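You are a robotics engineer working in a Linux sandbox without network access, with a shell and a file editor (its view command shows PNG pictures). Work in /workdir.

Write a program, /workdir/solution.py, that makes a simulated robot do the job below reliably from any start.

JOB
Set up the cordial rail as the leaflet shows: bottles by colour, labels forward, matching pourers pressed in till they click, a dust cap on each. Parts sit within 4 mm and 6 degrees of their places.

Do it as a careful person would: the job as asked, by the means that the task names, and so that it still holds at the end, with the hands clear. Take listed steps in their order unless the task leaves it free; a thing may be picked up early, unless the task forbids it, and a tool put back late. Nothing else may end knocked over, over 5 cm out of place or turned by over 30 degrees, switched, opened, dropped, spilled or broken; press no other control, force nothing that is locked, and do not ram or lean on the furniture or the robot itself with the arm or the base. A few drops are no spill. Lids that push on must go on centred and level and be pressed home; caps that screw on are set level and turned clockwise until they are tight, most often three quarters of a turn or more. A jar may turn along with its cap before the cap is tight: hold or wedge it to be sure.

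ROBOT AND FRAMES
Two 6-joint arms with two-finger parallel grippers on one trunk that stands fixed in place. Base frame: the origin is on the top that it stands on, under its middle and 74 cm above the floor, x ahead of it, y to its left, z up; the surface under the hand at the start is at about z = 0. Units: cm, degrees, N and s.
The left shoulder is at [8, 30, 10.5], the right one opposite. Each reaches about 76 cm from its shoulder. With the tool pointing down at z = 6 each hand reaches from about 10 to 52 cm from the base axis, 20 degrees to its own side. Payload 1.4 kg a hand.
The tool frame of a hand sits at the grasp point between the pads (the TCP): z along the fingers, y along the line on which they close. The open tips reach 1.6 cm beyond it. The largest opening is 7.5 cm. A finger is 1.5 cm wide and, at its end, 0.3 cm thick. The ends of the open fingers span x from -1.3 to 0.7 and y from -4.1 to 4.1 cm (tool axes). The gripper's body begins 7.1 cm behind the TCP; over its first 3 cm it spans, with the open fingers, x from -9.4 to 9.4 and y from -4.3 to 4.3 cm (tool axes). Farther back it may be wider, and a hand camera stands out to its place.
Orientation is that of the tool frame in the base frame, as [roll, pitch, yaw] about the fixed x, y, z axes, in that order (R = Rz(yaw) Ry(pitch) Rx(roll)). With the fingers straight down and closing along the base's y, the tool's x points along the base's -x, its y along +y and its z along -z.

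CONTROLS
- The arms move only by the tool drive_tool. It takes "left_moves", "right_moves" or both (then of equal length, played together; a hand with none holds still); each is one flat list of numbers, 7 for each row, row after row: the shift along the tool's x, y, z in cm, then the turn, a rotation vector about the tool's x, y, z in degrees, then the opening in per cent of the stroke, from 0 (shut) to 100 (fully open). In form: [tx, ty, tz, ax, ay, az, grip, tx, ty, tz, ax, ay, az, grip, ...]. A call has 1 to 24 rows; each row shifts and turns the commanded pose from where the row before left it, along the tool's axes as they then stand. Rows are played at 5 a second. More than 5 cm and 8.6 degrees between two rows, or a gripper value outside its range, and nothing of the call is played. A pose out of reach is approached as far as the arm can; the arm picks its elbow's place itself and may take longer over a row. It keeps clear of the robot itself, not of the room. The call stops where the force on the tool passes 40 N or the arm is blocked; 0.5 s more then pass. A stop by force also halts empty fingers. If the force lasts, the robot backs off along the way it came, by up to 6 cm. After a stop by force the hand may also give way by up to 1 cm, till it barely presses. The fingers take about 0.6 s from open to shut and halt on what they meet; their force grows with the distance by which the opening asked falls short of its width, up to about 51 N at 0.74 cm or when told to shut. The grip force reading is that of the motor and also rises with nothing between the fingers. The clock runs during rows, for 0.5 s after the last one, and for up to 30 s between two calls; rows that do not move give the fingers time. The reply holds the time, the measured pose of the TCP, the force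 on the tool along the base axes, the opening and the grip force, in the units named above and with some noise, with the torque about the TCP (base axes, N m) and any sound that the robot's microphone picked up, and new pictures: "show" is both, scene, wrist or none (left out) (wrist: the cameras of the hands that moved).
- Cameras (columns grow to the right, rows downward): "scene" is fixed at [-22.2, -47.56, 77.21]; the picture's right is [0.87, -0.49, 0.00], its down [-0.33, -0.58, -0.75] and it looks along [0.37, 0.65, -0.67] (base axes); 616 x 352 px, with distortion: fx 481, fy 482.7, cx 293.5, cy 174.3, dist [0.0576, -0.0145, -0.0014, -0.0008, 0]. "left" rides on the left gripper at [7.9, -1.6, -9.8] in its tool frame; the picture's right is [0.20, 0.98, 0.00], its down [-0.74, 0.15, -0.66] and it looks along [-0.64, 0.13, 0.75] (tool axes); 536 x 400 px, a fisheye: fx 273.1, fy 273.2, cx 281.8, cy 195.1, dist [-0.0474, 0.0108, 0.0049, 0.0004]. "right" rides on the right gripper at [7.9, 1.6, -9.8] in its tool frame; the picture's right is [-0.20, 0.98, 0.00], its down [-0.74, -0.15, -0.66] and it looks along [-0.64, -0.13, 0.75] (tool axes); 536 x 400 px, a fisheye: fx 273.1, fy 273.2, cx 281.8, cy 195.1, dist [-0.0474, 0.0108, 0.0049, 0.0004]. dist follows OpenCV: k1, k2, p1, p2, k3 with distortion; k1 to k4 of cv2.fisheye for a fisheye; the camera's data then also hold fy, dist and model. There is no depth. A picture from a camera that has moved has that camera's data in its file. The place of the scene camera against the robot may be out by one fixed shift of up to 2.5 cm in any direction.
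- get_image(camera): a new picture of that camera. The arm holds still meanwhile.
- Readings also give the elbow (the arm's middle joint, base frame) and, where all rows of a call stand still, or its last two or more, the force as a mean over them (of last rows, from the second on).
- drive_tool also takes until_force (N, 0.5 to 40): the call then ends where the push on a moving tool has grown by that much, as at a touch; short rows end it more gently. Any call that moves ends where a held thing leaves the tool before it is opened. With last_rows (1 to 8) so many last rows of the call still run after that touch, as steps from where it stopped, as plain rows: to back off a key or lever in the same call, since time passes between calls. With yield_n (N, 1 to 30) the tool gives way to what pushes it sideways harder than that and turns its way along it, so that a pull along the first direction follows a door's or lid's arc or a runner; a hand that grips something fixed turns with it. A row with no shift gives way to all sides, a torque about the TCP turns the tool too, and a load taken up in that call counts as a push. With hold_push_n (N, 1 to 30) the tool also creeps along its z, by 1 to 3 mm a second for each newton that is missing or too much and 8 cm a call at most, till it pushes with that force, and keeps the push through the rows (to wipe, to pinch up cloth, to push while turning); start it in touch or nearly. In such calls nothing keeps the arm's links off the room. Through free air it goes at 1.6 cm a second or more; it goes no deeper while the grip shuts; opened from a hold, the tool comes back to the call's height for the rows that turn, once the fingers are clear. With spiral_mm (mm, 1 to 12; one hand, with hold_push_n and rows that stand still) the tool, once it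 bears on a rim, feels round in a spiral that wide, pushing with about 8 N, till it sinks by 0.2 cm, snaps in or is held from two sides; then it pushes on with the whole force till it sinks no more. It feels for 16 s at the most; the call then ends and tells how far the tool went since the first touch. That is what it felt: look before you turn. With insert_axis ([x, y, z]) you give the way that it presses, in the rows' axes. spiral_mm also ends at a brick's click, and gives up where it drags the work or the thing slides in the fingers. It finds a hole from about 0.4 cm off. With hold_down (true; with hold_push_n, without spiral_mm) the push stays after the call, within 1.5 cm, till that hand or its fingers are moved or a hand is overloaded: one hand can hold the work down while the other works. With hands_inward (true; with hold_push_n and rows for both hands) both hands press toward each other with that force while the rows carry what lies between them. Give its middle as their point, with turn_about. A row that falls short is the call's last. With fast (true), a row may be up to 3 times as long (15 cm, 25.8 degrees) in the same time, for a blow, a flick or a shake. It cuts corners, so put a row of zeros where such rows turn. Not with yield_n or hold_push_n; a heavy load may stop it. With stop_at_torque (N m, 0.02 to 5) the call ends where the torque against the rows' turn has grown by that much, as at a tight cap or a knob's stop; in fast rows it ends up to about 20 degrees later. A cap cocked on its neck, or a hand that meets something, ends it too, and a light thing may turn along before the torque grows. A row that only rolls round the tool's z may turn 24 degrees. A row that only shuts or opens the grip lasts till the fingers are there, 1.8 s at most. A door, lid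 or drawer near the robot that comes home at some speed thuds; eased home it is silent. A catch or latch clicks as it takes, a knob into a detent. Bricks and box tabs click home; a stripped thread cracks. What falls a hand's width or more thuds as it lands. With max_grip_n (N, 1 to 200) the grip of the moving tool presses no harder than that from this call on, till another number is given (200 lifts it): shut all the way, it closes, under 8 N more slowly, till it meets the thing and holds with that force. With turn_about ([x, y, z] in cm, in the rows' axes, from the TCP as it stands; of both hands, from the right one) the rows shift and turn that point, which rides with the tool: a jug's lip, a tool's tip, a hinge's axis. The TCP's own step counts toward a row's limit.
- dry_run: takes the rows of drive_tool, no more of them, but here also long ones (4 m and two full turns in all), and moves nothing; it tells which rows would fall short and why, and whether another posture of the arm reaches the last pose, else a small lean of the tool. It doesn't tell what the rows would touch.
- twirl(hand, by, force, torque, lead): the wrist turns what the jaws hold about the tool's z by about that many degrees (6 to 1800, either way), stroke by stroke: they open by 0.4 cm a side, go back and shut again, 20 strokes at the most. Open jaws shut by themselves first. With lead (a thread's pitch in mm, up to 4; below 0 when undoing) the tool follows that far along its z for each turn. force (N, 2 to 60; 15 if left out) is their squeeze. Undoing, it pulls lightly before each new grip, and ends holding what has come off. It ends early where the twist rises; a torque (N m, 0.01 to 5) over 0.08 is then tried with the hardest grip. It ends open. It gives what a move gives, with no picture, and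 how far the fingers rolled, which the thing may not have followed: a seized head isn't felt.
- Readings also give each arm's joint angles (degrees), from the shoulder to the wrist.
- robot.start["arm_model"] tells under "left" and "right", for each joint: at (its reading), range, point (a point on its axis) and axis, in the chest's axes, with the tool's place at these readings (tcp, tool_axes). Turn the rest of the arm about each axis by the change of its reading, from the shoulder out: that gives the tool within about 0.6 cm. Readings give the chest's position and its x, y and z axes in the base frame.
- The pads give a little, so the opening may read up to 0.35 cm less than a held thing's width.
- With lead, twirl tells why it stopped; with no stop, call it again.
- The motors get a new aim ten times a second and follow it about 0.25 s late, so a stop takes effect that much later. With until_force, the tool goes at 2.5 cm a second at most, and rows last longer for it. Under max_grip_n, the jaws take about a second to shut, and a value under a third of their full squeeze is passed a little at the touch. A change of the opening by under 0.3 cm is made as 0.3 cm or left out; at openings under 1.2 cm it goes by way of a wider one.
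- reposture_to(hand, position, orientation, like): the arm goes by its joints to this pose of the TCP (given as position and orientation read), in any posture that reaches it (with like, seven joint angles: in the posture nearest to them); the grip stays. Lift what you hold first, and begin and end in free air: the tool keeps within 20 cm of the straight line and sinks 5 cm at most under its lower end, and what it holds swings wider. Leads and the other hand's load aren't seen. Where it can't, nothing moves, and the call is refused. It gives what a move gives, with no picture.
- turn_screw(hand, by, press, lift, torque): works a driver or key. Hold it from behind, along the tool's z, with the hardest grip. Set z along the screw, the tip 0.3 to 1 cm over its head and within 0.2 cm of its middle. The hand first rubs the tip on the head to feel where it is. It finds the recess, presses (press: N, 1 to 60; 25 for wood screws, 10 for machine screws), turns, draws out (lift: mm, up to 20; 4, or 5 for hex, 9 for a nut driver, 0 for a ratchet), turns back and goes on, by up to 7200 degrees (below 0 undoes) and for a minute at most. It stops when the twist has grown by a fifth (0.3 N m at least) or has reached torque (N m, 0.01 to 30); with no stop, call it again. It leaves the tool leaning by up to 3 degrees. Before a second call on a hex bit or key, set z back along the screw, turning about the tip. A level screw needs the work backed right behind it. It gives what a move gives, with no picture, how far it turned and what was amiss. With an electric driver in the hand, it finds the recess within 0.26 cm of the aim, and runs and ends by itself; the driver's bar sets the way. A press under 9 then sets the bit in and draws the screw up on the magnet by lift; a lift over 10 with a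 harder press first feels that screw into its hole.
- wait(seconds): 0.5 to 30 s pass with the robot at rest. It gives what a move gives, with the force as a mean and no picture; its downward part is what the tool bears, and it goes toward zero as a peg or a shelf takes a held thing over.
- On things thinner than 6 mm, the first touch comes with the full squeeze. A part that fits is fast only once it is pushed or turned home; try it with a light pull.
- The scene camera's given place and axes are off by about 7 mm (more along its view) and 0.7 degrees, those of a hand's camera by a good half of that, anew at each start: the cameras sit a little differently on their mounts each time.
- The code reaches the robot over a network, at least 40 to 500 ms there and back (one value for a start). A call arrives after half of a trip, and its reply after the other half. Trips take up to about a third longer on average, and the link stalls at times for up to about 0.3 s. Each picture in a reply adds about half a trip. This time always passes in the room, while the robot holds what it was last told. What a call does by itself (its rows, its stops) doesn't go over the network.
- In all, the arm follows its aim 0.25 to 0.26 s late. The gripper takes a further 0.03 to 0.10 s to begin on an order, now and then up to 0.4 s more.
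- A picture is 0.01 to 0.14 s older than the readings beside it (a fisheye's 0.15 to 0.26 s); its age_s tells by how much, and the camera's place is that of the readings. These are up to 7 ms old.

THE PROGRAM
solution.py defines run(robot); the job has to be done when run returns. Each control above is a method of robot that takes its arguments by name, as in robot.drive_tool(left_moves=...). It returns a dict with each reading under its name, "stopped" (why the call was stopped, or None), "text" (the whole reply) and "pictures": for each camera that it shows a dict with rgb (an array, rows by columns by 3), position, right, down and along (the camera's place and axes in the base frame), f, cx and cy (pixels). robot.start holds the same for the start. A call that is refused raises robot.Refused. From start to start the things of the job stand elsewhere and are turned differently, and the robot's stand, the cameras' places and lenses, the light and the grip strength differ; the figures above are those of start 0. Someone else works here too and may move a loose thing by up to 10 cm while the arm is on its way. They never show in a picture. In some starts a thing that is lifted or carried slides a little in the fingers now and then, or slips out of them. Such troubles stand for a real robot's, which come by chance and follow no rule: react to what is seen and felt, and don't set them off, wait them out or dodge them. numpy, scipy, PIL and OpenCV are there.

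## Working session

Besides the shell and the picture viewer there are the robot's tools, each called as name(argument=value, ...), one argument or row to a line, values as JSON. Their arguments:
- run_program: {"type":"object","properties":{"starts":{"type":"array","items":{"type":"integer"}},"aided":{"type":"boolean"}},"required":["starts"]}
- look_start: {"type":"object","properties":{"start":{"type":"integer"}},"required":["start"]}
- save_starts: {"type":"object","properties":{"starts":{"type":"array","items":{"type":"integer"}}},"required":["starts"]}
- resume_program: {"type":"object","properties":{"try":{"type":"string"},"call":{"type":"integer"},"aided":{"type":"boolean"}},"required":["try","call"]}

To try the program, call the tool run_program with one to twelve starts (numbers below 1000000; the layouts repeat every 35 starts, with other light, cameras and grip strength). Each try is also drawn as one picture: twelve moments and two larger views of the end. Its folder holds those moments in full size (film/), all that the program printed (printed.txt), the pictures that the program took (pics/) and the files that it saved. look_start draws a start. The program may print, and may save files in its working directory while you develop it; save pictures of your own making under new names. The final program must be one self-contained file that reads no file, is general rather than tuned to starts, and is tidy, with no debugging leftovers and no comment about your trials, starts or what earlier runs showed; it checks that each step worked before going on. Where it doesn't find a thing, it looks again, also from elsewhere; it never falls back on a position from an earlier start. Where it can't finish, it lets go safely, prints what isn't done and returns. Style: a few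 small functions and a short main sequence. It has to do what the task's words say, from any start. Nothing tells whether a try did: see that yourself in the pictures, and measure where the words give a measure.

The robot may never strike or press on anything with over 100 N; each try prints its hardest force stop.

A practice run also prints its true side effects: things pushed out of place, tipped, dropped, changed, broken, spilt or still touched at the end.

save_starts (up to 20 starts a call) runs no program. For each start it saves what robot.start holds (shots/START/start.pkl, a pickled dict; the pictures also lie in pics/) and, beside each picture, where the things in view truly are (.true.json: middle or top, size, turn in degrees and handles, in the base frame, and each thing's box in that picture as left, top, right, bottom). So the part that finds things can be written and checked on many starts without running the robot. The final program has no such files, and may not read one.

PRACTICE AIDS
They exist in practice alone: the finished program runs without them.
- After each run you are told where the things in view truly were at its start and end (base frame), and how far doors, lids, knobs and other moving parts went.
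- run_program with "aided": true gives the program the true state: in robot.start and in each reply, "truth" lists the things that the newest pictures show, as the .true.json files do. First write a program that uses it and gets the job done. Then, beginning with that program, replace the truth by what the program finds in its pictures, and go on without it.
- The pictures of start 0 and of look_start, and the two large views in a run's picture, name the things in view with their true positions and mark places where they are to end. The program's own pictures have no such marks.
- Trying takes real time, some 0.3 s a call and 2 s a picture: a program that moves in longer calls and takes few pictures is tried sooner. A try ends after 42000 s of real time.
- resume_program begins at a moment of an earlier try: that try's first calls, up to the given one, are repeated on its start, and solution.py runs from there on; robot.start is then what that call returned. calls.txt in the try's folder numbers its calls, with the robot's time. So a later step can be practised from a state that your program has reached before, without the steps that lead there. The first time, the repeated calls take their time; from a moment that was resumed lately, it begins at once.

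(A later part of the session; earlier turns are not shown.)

run_program(
  starts=[0,2,4,12,16],
  aided=true,
)

```text
start 0: the program ran to its end; ended at 3150 s after 1509 calls; force stops 0; side effects: none; picture: runs/023_start0/film.png
truly, at the start (base frame, cm): cherry cordial bottle middle [23.0, 60.1, 8.3], turned 82.0 degrees; black dust cap middle [6.5, 14.3, 2.6], turned 86.0 degrees; lemon cordial bottle middle [7.3, 50.7, 8.3], turned -171.0 degrees; black dust cap middle [15.3, -11.4, 3.4], turned 71.0 degrees; mint cordial bottle middle [8.7, 59.5, 8.3], turned -173.0 degrees; black dust cap middle [1.1, 16.3, 2.6], turned 75.0 degrees; violet cordial bottle middle [30.8, 54.1, 8.3], turned 99.0 degrees; black dust cap middle [9.2, -12.3, 3.4], turned -91.0 degrees; red pourer middle [20.4, -6.6, 4.8], turned -91.0 degrees; yellow pourer middle [26.6, 0.5, 1.5], turned 69.0 degrees; green pourer middle [20.2, -12.6, 4.8], turned -91.0 degrees; purple pourer middle [36.1, -7.1, 1.5], turned 75.0 degrees; leaflet middle [45.2, 20.3, 13.3], turned -84.0 degrees; pourer holder middle [17.8, -9.5, 1.5], turned -91.0 degrees
truly, at the end (base frame, cm): cherry cordial bottle middle [20.9, 37.7, 8.8], turned -90.0 degrees; black dust cap middle [21.0, 12.5, 20.8], turned 40.0 degrees; lemon cordial bottle middle [21.0, 29.4, 8.8], turned -91.0 degrees; black dust cap middle [20.9, 37.8, 20.8], turned 175.0 degrees; mint cordial bottle middle [21.1, 20.6, 8.8], turned -90.0 degrees; black dust cap middle [1.1, 16.3, 2.6], turned 75.0 degrees; violet cordial bottle middle [21.1, 12.4, 8.8], turned -89.0 degrees; black dust cap middle [21.1, 20.6, 20.8], turned -7.0 degrees; red pourer middle [20.9, 37.7, 18.8], turned -4.0 degrees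; yellow pourer middle [21.0, 29.4, 18.8], turned -118.0 degrees; green pourer middle [21.1, 20.6, 18.8], turned -18.0 degrees; purple pourer middle [21.1, 12.4, 18.8], turned -99.0 degrees
Setback: stopped in row 9 (left hand): the held thing left the tool; the commanded pose is now the measured one
Setback: the left arm fell short
Setback: no hand can get at the cap
Setback: no hand can get at the cap
Setback: no hand can get at the cap
Setback: no hand can get at the cap
Setback: no hand can get at the cap
Setback: no hand can get at the cap
Setback: no hand can get at the cap
Setback: no hand can get at the cap
Setback: no hand can get at the cap
Not done: the cap of the yellow cordial

start 2: the program ran to its end; ended at 3911 s after 1932 calls; force stops 0; side effects: none; picture: runs/023_start2/film.png
truly, at the start (base frame, cm): cherry cordial bottle middle [47.6, 41.9, 8.3], turned 17.0 degrees; black dust cap middle [23.9, -22.4, 3.4], turned -92.0 degrees; lemon cordial bottle middle [22.6, 11.3, 8.3], turned -112.0 degrees; black dust cap middle [43.7, -36.0, 2.6], turned 9.0 degrees; mint cordial bottle middle [19.7, 35.7, 8.3], turned -81.0 degrees; black dust cap middle [20.3, -21.8, 3.4], turned -80.0 degrees; violet cordial bottle middle [34.2, 34.7, 8.3], turned 32.0 degrees; black dust cap middle [20.3, -35.1, 2.6], turned 85.0 degrees; red pourer middle [29.9, -22.6, 4.8], turned -92.0 degrees; yellow pourer middle [36.1, -16.6, 1.5], turned -135.0 degrees; green pourer middle [32.7, -33.6, 1.5], turned -12.0 degrees; purple pourer middle [42.1, -26.8, 1.5], turned -18.0 degrees; pourer holder middle [27.3, -25.5, 1.5], turned -92.0 degrees; leaflet middle [60.1, -1.5, 13.3], turned -84.0 degrees
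truly, at the end (base frame, cm): black dust cap middle [36.1, 9.2, 20.8], turned -34.0 degrees; lemon cordial bottle middle [36.1, 9.2, 8.8], turned -91.0 degrees; black dust cap middle [35.8, -7.7, 20.8], turned 93.0 degrees; mint cordial bottle middle [36.2, 1.0, 8.8], turned -89.0 degrees; violet cordial bottle middle [35.9, -7.7, 8.8], turned -90.0 degrees; black dust cap middle [36.3, 0.9, 20.9], turned -95.0 degrees; yellow pourer middle [36.1, 9.2, 18.8], turned -170.0 degrees; green pourer middle [36.2, 1.0, 18.8], turned -131.0 degrees; purple pourer middle [35.9, -7.7, 18.8], turned -148.0 degrees
Setback: the green bottle cannot be looked at
Setback: the green bottle cannot be looked at
Setback: the green bottle cannot be looked at
Setback: the green bottle cannot be looked at
Setback: the green bottle cannot be looked at
Setback: the green bottle cannot be looked at
Setback: the green bottle cannot be looked at
Setback: the green bottle cannot be looked at
Setback: the green bottle cannot be looked at
Setback: the green bottle cannot be looked at
Setback: the yellow pourer cannot be set down as it is held
Setback: the yellow pourer is not where it was
Setback: stopped in row 4 (right hand): the arm was blocked; the commanded pose is now the measured one
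The rail is set up.

start 4: the program ran to its end; ended at 3062 s after 1776 calls; force stops 0; side effects: none; picture: runs/023_start4/film.png
truly, at the start (base frame, cm): cherry cordial bottle middle [39.7, 37.5, 8.3], turned 5.0 degrees; black dust cap middle [25.7, -29.7, 3.4], turned -90.0 degrees; lemon cordial bottle middle [10.8, 14.4, 8.3], turned 60.0 degrees; black dust cap middle [20.9, -44.9, 2.6], turned 157.0 degrees; mint cordial bottle middle [26.7, 43.2, 8.3], turned 85.0 degrees; black dust cap middle [20.3, -26.9, 3.4], turned -150.0 degrees; violet cordial bottle middle [39.2, 19.1, 8.3], turned 33.0 degrees; black dust cap middle [22.2, -37.9, 3.4], turned 27.0 degrees; red pourer middle [31.7, -29.8, 4.8], turned -90.0 degrees; yellow pourer middle [51.5, -36.6, 1.5], turned -6.0 degrees; green pourer middle [38.2, -46.5, 1.5], turned 103.0 degrees; purple pourer middle [41.8, -39.7, 1.5], turned -178.0 degrees; pourer holder middle [29.2, -32.8, 1.5], turned -90.0 degrees; leaflet middle [59.8, -7.9, 13.3], turned -98.0 degrees
truly, at the end (base frame, cm): cherry cordial bottle middle [35.9, 7.8, 8.8], turned -89.0 degrees; black dust cap middle [36.2, -9.4, 20.8], turned 14.0 degrees; lemon cordial bottle middle [36.2, -0.8, 8.8], turned -88.0 degrees; black dust cap middle [36.1, -17.8, 20.8], turned -69.0 degrees; mint cordial bottle middle [36.2, -9.4, 8.8], turned -91.0 degrees; black dust cap middle [36.0, 7.7, 20.9], turned -138.0 degrees; violet cordial bottle middle [36.0, -17.8, 8.8], turned -89.0 degrees; black dust cap middle [36.2, -0.7, 20.8], turned 172.0 degrees; red pourer middle [35.9, 7.8, 18.8], turned -17.0 degrees; yellow pourer middle [36.2, -0.8, 18.8], turned -153.0 degrees; green pourer middle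 [36.2, -9.4, 18.8], turned -162.0 degrees; purple pourer middle [36.0, -17.8, 18.8], turned -122.0 degrees
Setback: the purple bottle does not go in
Setback: the purple pourer is not between the fingers
Setback: the purple pourer is not between the fingers
Setback: stopped in row 9 (left hand): the held thing left the tool; the commanded pose is now the measured one
The rail is set up.

start 12: the program ran to its end; ended at 4098 s after 2269 calls; force stops 0; side effects: none; picture: runs/023_start12/film.png
truly, at the start (base frame, cm): cherry cordial bottle middle [34.3, 32.2, 8.3], turned 75.0 degrees; black dust cap middle [22.3, -26.8, 3.4], turned -88.0 degrees; lemon cordial bottle middle [19.7, 18.4, 8.3], turned -105.0 degrees; black dust cap middle [22.5, -32.8, 3.4], turned -88.0 degrees; mint cordial bottle middle [34.1, 41.7, 8.3], turned -125.0 degrees; black dust cap middle [19.6, -20.2, 0.9], turned -176.0 degrees; violet cordial bottle middle [35.8, 21.8, 8.3], turned -103.0 degrees; black dust cap middle [19.4, -43.9, 2.6], turned -64.0 degrees; red pourer middle [27.5, -21.7, 1.5], turned -162.0 degrees; yellow pourer middle [39.9, -25.4, 1.5], turned -63.0 degrees; green pourer middle [34.1, -46.1, 1.5], turned -166.0 degrees; purple pourer middle [45.3, -46.6, 1.5], turned 121.0 degrees; pourer holder middle [25.9, -29.7, 1.5], turned -88.0 degrees; leaflet middle [58.5, -14.6, 13.3], turned -87.0 degrees
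truly, at the end (base frame, cm): cherry cordial bottle middle [36.1, 7.7, 8.8], turned -89.0 degrees; black dust cap middle [36.2, -17.5, 20.8], turned -17.0 degrees; lemon cordial bottle middle [36.0, -0.7, 8.8], turned -90.0 degrees; black dust cap middle [36.0, -0.7, 20.8], turned -18.0 degrees; mint cordial bottle middle [36.1, -9.3, 8.8], turned -93.0 degrees; black dust cap middle [25.1, 5.1, 0.9], turned -133.0 degrees; violet cordial bottle middle [36.2, -17.4, 8.8], turned -91.0 degrees; black dust cap middle [31.1, -52.3, 2.6], turned -32.0 degrees; yellow pourer middle [36.0, -0.7, 18.8], turned -122.0 degrees; green pourer middle [36.1, -9.3, 18.8], turned -152.0 degrees; purple pourer middle [36.2, -17.4, 18.8], turned 111.0 degrees
Setback: stopped in row 10 (right hand): the held thing left the tool; the commanded pose is now the measured one
Setback: the red pourer is not where it was
Setback: the left arm fell short
Setback: the left arm fell short
Setback: the right arm fell short
Setback: the left arm fell short
Setback: the left arm fell short
Setback: the left arm fell short
Setback: the cap is not where it was
Setback: stopped in row 3 (right hand): the arm was blocked (forearm on something outside); the commanded pose is now the measured one
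Setback: the cap is not where it was
Setback: the cap is not where it was
Setback: the right arm fell short
Setback: the cap is no longer where it was
Setback: the cap cannot be set down as it is held
Not done: the pourer of the red cordial, the cap of the red cordial, the cap of the green cordial

start 16: the program crashed; ended at 3251 s after 1950 calls; force stops 0; side effects: cordial dust3 is still touched; picture: runs/023_start16/film.png
truly, at the start (base frame, cm): cherry cordial bottle middle [56.1, 33.7, 8.3], turned -135.0 degrees; black dust cap middle [17.1, 10.4, 2.6], turned 97.0 degrees; lemon cordial bottle middle [46.0, 31.7, 8.3], turned 172.0 degrees; black dust cap middle [17.0, -1.8, 3.4], turned 69.0 degrees; mint cordial bottle middle [45.3, 55.3, 8.3], turned 48.0 degrees; black dust cap middle [19.3, 7.0, 0.9], turned 133.0 degrees; violet cordial bottle middle [67.1, 26.3, 8.3], turned 69.0 degrees; black dust cap middle [12.5, -20.3, 2.6], turned 148.0 degrees; red pourer middle [28.7, -3.1, 1.5], turned -95.0 degrees; yellow pourer middle [32.7, -14.9, 1.5], turned 12.0 degrees; green pourer middle [17.5, -9.2, 4.8], turned -136.0 degrees; purple pourer middle [20.5, -20.1, 1.5], turned 149.0 degrees; pourer holder middle [17.9, -5.3, 1.5], turned -136.0 degrees; leaflet middle [68.9, 2.8, 13.3], turned -134.0 degrees
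truly, at the end (base frame, cm): cherry cordial bottle middle [52.3, 22.3, 8.8], turned -134.0 degrees; black dust cap middle [34.3, 4.4, 20.8], turned 110.0 degrees; lemon cordial bottle middle [46.3, 16.4, 8.8], turned -134.0 degrees; black dust cap middle [40.1, 10.5, 20.9], turned 71.0 degrees; mint cordial bottle middle [40.1, 10.6, 8.8], turned -136.0 degrees; black dust cap middle [46.3, 16.4, 20.8], turned 14.0 degrees; violet cordial bottle middle [34.3, 4.4, 8.8], turned -135.0 degrees; black dust cap middle [26.0, 43.3, 50.5], turned 103.0 degrees; red pourer middle [52.3, 22.3, 18.8], turned 177.0 degrees; yellow pourer middle [46.3, 16.4, 18.8], turned -56.0 degrees; green pourer middle [40.1, 10.6, 18.8], turned -126.0 degrees; purple pourer middle [34.3, 4.4, 18.8], turned -137.0 degrees; black seal middle [-26.9, -55.2, 0.4], turned -135.0 degrees
Setback: a pose is out of reach
Setback: the cap does not go in
Setback: a pose is out of reach
Setback: the cap cannot be looked at
Setback: the cap cannot be looked at
Setback: the cap cannot be looked at
Setback: the cap cannot be looked at
Setback: the cap cannot be looked at
Setback: the cap cannot be looked at
Setback: the cap cannot be looked at
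Setback: the cap cannot be looked at
Setback: the cap cannot be looked at
Setback: the cap cannot be looked at
Setback: the cap cannot be looked at
Setback: the cap cannot be looked at
Setback: the cap cannot be looked at
Setback: the right arm fell short
t in('robot','bench','held','lens','held_by')},'held':a.held and bench.things.index(a.held),'held_by':a.held_by and vars(a.held_by)} for a in bench.arms]))
                                                                                                                     ~~~~~~~~~~~~~~~~~~^^^^^^^^
ValueError: Thing(kind='cap', pose=array([[ 0.77, -0.59,  0.22, 25.32],
       [ 0.58,  0.8 ,  0.14, 42.76],
       [-0.26,  0.01,  0.97, 47.78],
       [ 0.  ,  0.  ,  0.  ,  1.  ]]), colour=4, tags=(), since=358, moves=5, tries=7, unsure=True, place=None, clicked=False, done=False) is not in list

Traceback (most recent call last):
  File "solution.py", line 1715, in run
    finally: state(bench,'end'); save(bench)
             ~~~~~^^^^^^^^^^^^^
  File "solution.py", line 1683, in state
    arms=[{**{k:v for k,v in vars(a).items() if k not in('robot','bench','held','lens','held_by')},'held':a.held and bench.things.index(a.held),'held_by':a.held_by and vars(a.held_by)} for a in bench.arms]))
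                                                                                                                     ~~~~~~~~~~~~~~~~~~^^^^^^^^
ValueError: Thing(kind='cap', pose=array([[ 0.77, -0.59,  0.22, 25.32],
       [ 0.58,  0.8 ,  0.14, 42.76],
       [-0.26,  0.01,  0.97, 47.78],
       [ 0.  ,  0.  ,  0.  ,  1.  ]]), colour=4, tags=(), since=358, moves=5, tries=7, unsure=True, place=None, clicked=False, done=False) is not in list
```

```bash
cd /workdir && ls && wc -l p/*.py && cat mk.sh
```

```text
anch.py
c.py
cal0.py
chk.py
dev.py
dump.py
ed.py
fit2.py
fitk.py
lay.py
mk.sh
mont.py
msgs.py
n.py
ov.py
p
pics
runs
sfm.py
shots
sim.py
solution.py
src
st.py
start0
tmp
tools.py
tx.py
v.py
  199 p/a_geom.py
  168 p/b_arm.py
  144 p/c_view.py
  231 p/d_see.py
  187 p/e_find.py
  191 p/f_move.py
  136 p/g_choose.py
  196 p/h_handle.py
  207 p/i_main.py
   12 p/x_caps.py
   21 p/x_dry.py
   21 p/x_fric.py
    7 p/x_run.py
    6 p/x_survey.py
   49 p/x_tap.py
 1775 total
#!/bin/bash
# mk.sh [run state] -> practice build
cd /workdir; cat p/[a-j]_*.py p/x_tap.py p/${X:-x_run}.py > solution.py
if [ -n "$1" ]; then echo "RESUME=('$1',$2)" >> solution.py; python3 -c "
import pickle;S=pickle.load(open('runs/$1/log.pkl','rb'))[2][$2];print('resume call',S['call'],S['tag'])"; else echo "RESUME=None" >> solution.py; fi
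python3 -c "import ast;ast.parse(open('solution.py').read())"
```

```bash
cd /workdir && cat p/a_geom.py p/b_arm.py
```

```text
"""Sets up the cordial rail: bottles by colour, labels forward, pourers pressed in, a dust cap on each.

Units are cm, degrees and N. Poses are 4 x 4 matrices; most functions also take stacks of them.
"""
from contextlib import suppress
from dataclasses import dataclass, field, replace
from functools import lru_cache, partial
from itertools import combinations, permutations, product

import cv2
import numpy as np
from numpy.linalg import inv, norm
from scipy import sparse
from scipy.optimize import least_squares
from scipy.sparse.csgraph import dijkstra
from scipy.spatial.distance import cdist
from scipy.spatial.transform import Rotation

X, Y, Z = 0, 1, 2
UP = np.array([0.0, 0.0, 1.0])


class Setback(Exception):
    """A step did not work out; it may be tried again."""


# ---------------------------------------------------------------- geometry

def shift(x=0.0, y=0.0, z=0.0):
    offset = np.stack(np.broadcast_arrays(x, y, z), -1)
    pose = np.tile(np.eye(4), offset.shape[:-1] + (1, 1))
    pose[..., :3, 3] = offset
    return pose


def turn(axis, angle):
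    pose = np.tile(np.eye(4), np.shape(angle) + (1, 1))
    j, k = (axis + 1) % 3, (axis + 2) % 3
    pose[..., j, j] = pose[..., k, k] = np.cos(np.radians(angle))
    pose[..., k, j] = np.sin(np.radians(angle))
    pose[..., j, k] = -pose[..., k, j]
    return pose


def nudge(step):
    """The pose that a shift and a rotation vector lead to."""
    pose = shift(*np.moveaxis(step[..., :3], -1, 0))
    pose[..., :3, :3] = Rotation.from_rotvec(step[..., 3:], degrees=True).as_matrix()
    return pose


def twist(pose):
    """Shift and rotation vector of a pose: the inverse of nudge."""
    return np.concatenate([pose[..., :3, 3], Rotation.from_matrix(pose[..., :3, :3]).as_rotvec(degrees=True)], -1)


def apply(pose, points):
    return np.atleast_2d(points) @ np.swapaxes(pose[..., :3, :3], -1, -2) + pose[..., None, :3, 3]


def unit(vectors):
    return vectors / (norm(vectors, axis=-1, keepdims=True) + 1e-12)


def angle_of(y, x):
    return np.degrees(np.arctan2(y, x))


def wrap(angle):
    return (angle + 180) % 360 - 180


def level(pose):
    return shift(*pose[:3, 3]) @ turn(Z, angle_of(pose[Y, X], pose[X, X]))


def grid(*axes):
    """All combinations of the given values, one flat array for each axis."""
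    return [values.ravel() for values in np.meshgrid(*axes, indexing="ij")]


@dataclass
class Solid:
    """A box about its pose whose sides are grown by a radius: with no width and depth, a cylinder."""
    pose: np.ndarray
    half: tuple
    radius: float = 0.0

    def distance(self, points):
        out = np.abs((points - self.pose[:3, 3]) @ self.pose[:3, :3]) - self.half
        side = np.hypot(np.maximum(out[..., 0], 0), np.maximum(out[..., 1], 0)) - self.radius
        return np.where((side > 0) & (out[..., 2] > 0), np.hypot(side, out[..., 2]), np.maximum(side, out[..., 2]))

    def hides(self, points, eye):
        """Whether it stands between points and an eye."""
        start, way = (points - self.pose[:3, 3]) @ self.pose[:3, :3], (eye - points) @ self.pose[:3, :3] + 1e-9
        half = (self.half + np.array([1, 1, 0]) * self.radius) * np.sign(way)
        enter, leave = ((-half - start) / way).max(-1).clip(0.01), ((half - start) / way).min(-1).clip(None, 1)
        nearest = np.clip(-(start * way)[..., :2].sum(-1) / (way * way)[..., :2].sum(-1), enter, leave)
        return (enter < leave) & (norm((start + nearest[..., None] * way)[..., :2], axis=-1) < self.radius + norm(self.half[:2]))


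def pointing(origin, direction):
    x, y, z = np.moveaxis(direction, -1, 0)
    return shift(*np.moveaxis(origin, -1, 0)) @ turn(Z, angle_of(y, x)) @ turn(Y, angle_of(np.hypot(x, y), z))


def rod(start, end, radius):
    span = np.subtract(end, start)
    return Solid(pointing(start + span / 2, span), (0, 0, norm(span) / 2), radius)


# ---------------------------------------------------------------- kinematics

BASES = {"left": np.array([6.0, 30.0, 10.5]), "right": np.array([6.0, -30.0, 10.5])}
SHOULDER, UPPER, FORE, WRIST, HAND, CRANK, BEND = 2.0, 26.4, 25.22, 7.4, 16.6, 4.4, 13.76
LOWEST = np.array([-146.0, -86.0, 22.0, -88.0, -80.0, -117.0])
HIGHEST = np.array([170.0, 116.0, 172.0, 88.0, 80.0, 117.0])
JOINT_AXES = (Z, Y, Y, Y, X, Z)
LINK_WEIGHTS = ((1, (0, 0, UPPER / 2), 12.8), (2, (0, 0, FORE / 2), 8.8), (3, (0, 0, WRIST), 4.9), (5, (0.3, 0, 7), 8.8))


def links(base, joints):
    """The frames of the six joints and, last, that of the tool."""
    q = np.moveaxis(joints, -1, 0)
    steps = (shift(*base), shift(SHOULDER), shift(z=UPPER), shift(z=FORE), shift(z=WRIST), np.eye(4))
    frames = [np.eye(4)]
    for step, axis, angle in zip(steps, JOINT_AXES, (q[0], q[1], q[2] - BEND, q[3] + BEND, q[4], q[5])):
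        frames.append(frames[-1] @ step @ turn(axis, angle))
    return frames[1:] + [frames[-1] @ shift(CRANK, 0, HAND)]


def joints_for(base, tool):
    """Joint angles that put the tool at a pose; NaN where it is too far."""
    x, y, z = np.moveaxis(apply(tool, (-CRANK, 0, -HAND))[..., 0, :] - base, -1, 0)
    swing = (angle_of(y, x) + 168) % 360 - 168
    hand = turn(Z, -swing) @ tool
    dip = (np.arctan2(hand[..., 0, 2], hand[..., 2, 2]) + 1) % (2 * np.pi) - 1
    out, up = np.hypot(x, y) - SHOULDER - WRIST * np.sin(dip), z - WRIST * np.cos(dip)
    cosine = (out ** 2 + up ** 2 - UPPER ** 2 - FORE ** 2) / (2 * UPPER * FORE)
    elbow = np.arccos(np.where(np.abs(cosine) < 1, cosine, np.nan))
    lean = np.arctan2(out, up) - np.arctan2(FORE * np.sin(elbow), UPPER + FORE * cosine)
    return np.stack([swing, np.degrees(lean), np.degrees(elbow) + BEND, np.degrees(dip - lean - elbow) - BEND,
                     -np.degrees(np.arcsin(np.clip(hand[..., 1, 2], -1, 1))),
                     angle_of(hand[..., 1, 0], hand[..., 1, 1])], -1)


def torques(frames, point, force):
    """Joint torques (N m) from a force at a point."""
    return np.stack([(np.cross(point - frame[..., :3, 3], force) * frame[..., :3, axis]).sum(-1)
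                     for frame, axis in zip(frames, JOINT_AXES)], -1) / 100


def sag(joints, load=0.0):
    """How far the links hang beyond their motors, through play and flex, with a weight in the hand."""
    frames = links(np.zeros(3), joints)
    torque = sum(torques(frames, apply(frames[link], middle)[..., 0, :], -weight * UP) * (np.arange(6) <= link)
                 for link, middle, weight in LINK_WEIGHTS + ((6, (0, 0, 0), load),))
    play = np.tanh(torque / (1, 0.5, 0.5, 0.1, 0.1, 0.1)) * (0, 0.21, 0.2, 0.27, 0.19, 0.19)
    return play + torque * (0, 0.04, 0.04, 0.17, 0.17, 0.17)


def body_balls(name, gap):
    """Balls (x, y, z, radius) that fill the upper arm, the forearm and the hand, by their frame's index."""
    fingers = [(x, side * (gap / 2 + radius), z, radius) for side in (-1, 1)
               for z, back, front, radius, count in ((1.45, -0.7, 0.45, 0.15, 2), (0.7, -1.25, 0.55, 0.2, 3),
                                                     (-0.2, -1.9, 0.6, 0.28, 3), (-1.4, -2.9, 0.7, 0.45, 3),
                                                     (-2.8, -4.1, 0.75, 0.8, 3), (-4.5, -5.9, 0.8, 1.25, 3),
                                                     (-6.3, -8.7, 0.9, 1.4, 4))
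               for x in np.linspace(back + radius, front - radius, count)]
    plate = [(x, y, -8.7, 1.9) for x in (-7.9, -4.2, -0.5) for y in (-2.9, 0, 2.9)]
    side = np.sign(MOUNTS[name][Y, 3])
    camera = [(8.7, 1.75 * side, -10.7, 2.1), (5, side, -11.2, 1.7), (1.5, 0, -11.2, 1.8)]
    return {1: np.array([(0, 0, z, 4.2) for z in np.linspace(19, UPPER, 3)]),
            2: np.array([(-5 * (1 - z / FORE), 0, z, 4.0) for z in np.linspace(2, FORE, 6)]),
            6: np.array(fingers + plate + camera + [(-CRANK, 0, z, 3.6) for z in (-12, -15.5, -19)])}


# ---------------------------------------------------------------- cameras

MOUNTS = {"left": shift(7.87, -1.45, -9.75) @ turn(Z, 78.35) @ turn(X, -41.07),
          "right": shift(7.99, 1.62, -9.74) @ turn(Z, 101.75) @ turn(X, -41.07)}


def project(lens, points):
    """Pixels of points that are given in the frame of a hand's fisheye camera."""
    off_axis = np.hypot(points[..., 0], points[..., 1]) + 1e-9
    angle = np.arctan2(off_axis, points[..., 2])
    scale = angle * np.polyval([*lens["dist"][::-1], 1], angle ** 2) / off_axis
    return points[..., :2] * scale[..., None] * (lens["f"], lens["fy"]) + (lens["cx"], lens["cy"])


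def sight_lines(lens, pixels):
    """Unit vectors through pixels, in the camera's frame."""
    flat = (np.asarray(pixels, float) - (lens["cx"], lens["cy"])) / (lens["f"], lens["fy"])
    bent = angle = norm(flat, axis=-1, keepdims=True) + 1e-9
    for _ in range(6):
        angle = bent / np.polyval([*lens["dist"][::-1], 1], angle ** 2)
    return np.concatenate([flat / bent * np.sin(angle), np.cos(angle)], -1)


# ---------------------------------------------------------------- driving an arm

FRICTION = np.array([0.45, 0.85, 1.05, 1.0, 0.75, 0.7])
STIFFNESS = np.radians([80, 80, 80, 10, 10, 10])
LEVERS = np.array([0.7, 0.7, 0.6, 0.42, 0.3, 0.15])
STROKE = 7.5
RANDOM = np.random.default_rng(0)


def refined(path, step):
    """A path of postures with more of them in between, about so many cm apart."""
    return np.vstack([np.linspace(a, b, int(norm((b - a) * LEVERS) / step) + 2) for a, b in zip(path, path[1:])])


def paced(path, pace):
    """One posture for each row along a path, easing in and out."""
    path = refined(path, 1.0)
    tools = links(np.zeros(3), path)[-1]
    covered = np.r_[0, np.cumsum(norm(twist(inv(tools[:-1]) @ tools[1:]) * (1, 1, 1, 0.5, 0.5, 0.5), axis=1) + 1e-6)]
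    rows = np.arange(1, covered[-1] / pace + 5)
    marks = np.cumsum(np.minimum(rows, rows[::-1]).clip(0, 4))
    return np.transpose([np.interp(marks / marks[-1] * covered[-1], covered, angles) for angles in path.T])


def spring(motors, load):
    """How far the soft motors have to be aimed beyond their place to bear a load, or to press with a negative one."""
    frames = links(np.zeros(3), motors)
    return torques(frames, frames[-1][..., :3, 3], load * UP) / STIFFNESS


class Arm:
    """One arm. Its motors are what the robot reads; its joints are where the links really stand."""

    def __init__(self, robot, name, bench):
        self.robot, self.name, self.bench, self.lens = robot, name, bench, robot.start["pictures"][name]
        self.heading, self.friction, self.opening, self.load = np.zeros(6), FRICTION, STROKE, 0.0
        self.held = self.held_by = self.in_hand = self.tip_pixels = self.table_colour = None
        self.mishaps = []
        self.set_errors(np.zeros(15))
        self.read(robot.start)
        self.first_bent, self.first_position = self.bent, robot.start[name + "_position"]
        self.aim, self.command = self.motors, self.reading

    def set_errors(self, errors):
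        """Takes on six joint offsets, the shift and turn of the camera on its mount, and the shift of the base."""
        self.errors, self.offsets = errors, errors[:6]
        self.mount, self.base = MOUNTS[self.name] @ nudge(errors[6:12]), BASES[self.name] + errors[12:]

    def read(self, reply):
        roll, pitch, yaw = reply[self.name + "_orientation"]
        self.reading = shift(*reply[self.name + "_position"]) @ turn(Z, yaw) @ turn(Y, pitch) @ turn(X, roll)
        self.motors, self.gap = joints_for(BASES[self.name], self.reading), reply[self.name + "_finger_gap"]
        self.posture = reply[self.name + "_joint angles"]
        if self.held:
            self.held.clicked |= any(sound in str(reply.get("heard")) for sound in ("click", "snap"))
            self.held.pose = self.tool @ self.in_hand

    @property
    def bent(self):
        return self.motors + sag(self.motors, self.load) - self.heading * (0.16, 0, 0, 0, 0, 0)

    @property
    def joints(self):
        return self.bent + self.offsets

    @property
    def tool(self):
        return links(self.base, self.joints)[-1]

    def leeway(self, joints):
        """How far postures are from the end of a joint's range, or from bringing the wrist over the base."""
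        wrist = UPPER * np.sin(np.radians(joints[..., 1])) + FORE * np.sin(np.radians(joints[..., 1:3].sum(-1) - BEND))
        wrist = SHOULDER + wrist + WRIST * np.sin(np.radians(joints[..., 1:4].sum(-1)))
        ranges = np.minimum(joints - self.offsets - LOWEST, HIGHEST - joints + self.offsets).min(-1)
        return np.nan_to_num(np.minimum(ranges, 3 * (wrist - 4)), nan=-99)

    def solve(self, tools):
        joints = joints_for(self.base, tools)
        if np.min(self.leeway(joints)) < -2:
            raise Setback("a pose is out of reach")
        return joints

    def play(self, aims, **options):
        """Sends motor angles as steps of the tool."""
        rows, self.bench.busy = [], self
        for tool in links(BASES[self.name], np.array(aims))[-1]:
            whole = twist(inv(self.command) @ tool)
            for left in range(int(max(norm(whole[:3]) / 4.8, norm(whole[3:]) / 8.4)) + 1, 0, -1):
                step = np.round(twist(inv(self.command) @ tool) / left, 2)
                self.command = self.command @ nudge(step)
                rows += [*step.tolist(), round(100 * self.opening / STROKE, 1)]
        for first in range(0, len(rows), 7 * 24):
            reply = self.robot.drive_tool(**{self.name + "_moves": rows[first:first + 7 * 24]}, **options)
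            self.read(reply)
            if reply["stopped"] or "out of reach" in reply["text"]:
                self.aim, self.command = self.motors, self.reading
                raise Setback(reply["stopped"] or f"the {self.name} arm fell short")
        self.aim = aims[-1]

    def follow(self, path, pace=3.5):
        """Moves through postures, leading each motor by its friction, which it learns on the way."""
        goals = paced(np.vstack([self.joints, path]), pace) - self.offsets
        reached, run, aims = self.motors, np.zeros(6), []
        for goal in goals - sag(goals, self.load):
            moving = np.abs(goal - reached) > np.where(np.sign(goal - reached) == self.heading, 0, 0.2)
            heading = np.where(moving, np.sign(goal - reached), self.heading)
            run = run * (heading == self.heading) + moving * np.abs(goal - reached)
            reached, self.heading = np.where(moving, goal, reached), heading
            aims.append(reached + heading * self.friction + spring(reached, self.load))
        self.play(aims + aims[-1:])
        felt = np.clip(self.lead * self.heading, 0.4 * FRICTION, 1.6 * FRICTION)
        self.friction = np.where(run > 1.5, 0.65 * self.friction + 0.35 * felt, self.friction)

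    @property
    def lead(self):
        return self.aim - self.motors - spring(self.motors, self.load)

    def line_to(self, tool, step):
        whole = twist(inv(self.tool) @ tool)
        count = int(norm(whole * (1, 1, 1, 0.1, 0.1, 0.1)) / step) + 1
        return self.tool @ nudge(np.outer(np.arange(1, count + 1) / count, whole))

    def slide(self, tool):
        self.follow(self.solve(self.line_to(tool, 0.5)), pace=1.0)

    def correct(self, tool):
        """One step toward a pose nearby; no motor leads by much more than its friction, so a touch stays light."""
        step = self.solve(tool) - self.joints
        moving = np.abs(step) * LEVERS > np.where(np.sign(step) == self.heading, 0.01, 0.06)
        lead = np.clip(self.lead * np.sign(step), 0.75 * self.friction, 2 * self.friction) * np.sign(step)
        self.heading = np.where(moving, np.sign(step), self.heading)
        self.play(self.aim + np.outer((0.6, 1, 1), moving * (step + lead - self.lead)))

    def creep(self, tool, step, tolerance):
        """Goes to a pose nearby in small steps, correcting each by the readings."""
        for pose in self.line_to(tool, step)[:-1]:
            self.correct(pose)
        for _ in range(7):
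            if norm(np.r_[(self.tool - tool)[:3, 3] * (1, 1, 0.5), 0.08 * twist(inv(tool) @ self.tool)[3:]]) > tolerance:
                self.correct(tool)

    def bear(self, load, joints):
        """Eases over to aiming at a posture with a load in the hand, or pressing down there with a negative one."""
        rows, self.load = int(abs(load - self.load) / 1.5) + 3, load
        aim = joints - self.offsets - sag(self.motors, load) + self.heading * self.friction + spring(self.motors, load)
        self.play(np.linspace(self.aim, aim, rows)[1:])

    def relax(self):
        """Eases off until the motors neither push nor pull."""
        for _ in range(1 + (self.load < 0)):
            rest = self.motors + sag(self.motors, self.load) - sag(self.motors)
            rows, self.load = int(abs(self.load) / 2.5) + 3, 0.0
            self.play(np.linspace(self.aim, rest, rows)[1:])

    def grip(self, opening, force=200):
        self.opening = min(opening, STROKE)
        self.play([self.aim] * 4, max_grip_n=force)

    def take_command(self):
        """Makes sure of the commanded pose, which rows only move by steps that the robot may cut short."""
        command = links(BASES[self.name], self.aim)[-1]
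        angles = Rotation.from_matrix(command[:3, :3]).as_euler("xyz", degrees=True)
        with suppress(self.robot.Refused):
            self.read(self.robot.reposture_to(hand=self.name, position=command[:3, 3].tolist(),
                                              orientation=angles.tolist(), like=self.posture))
            self.command = command
```

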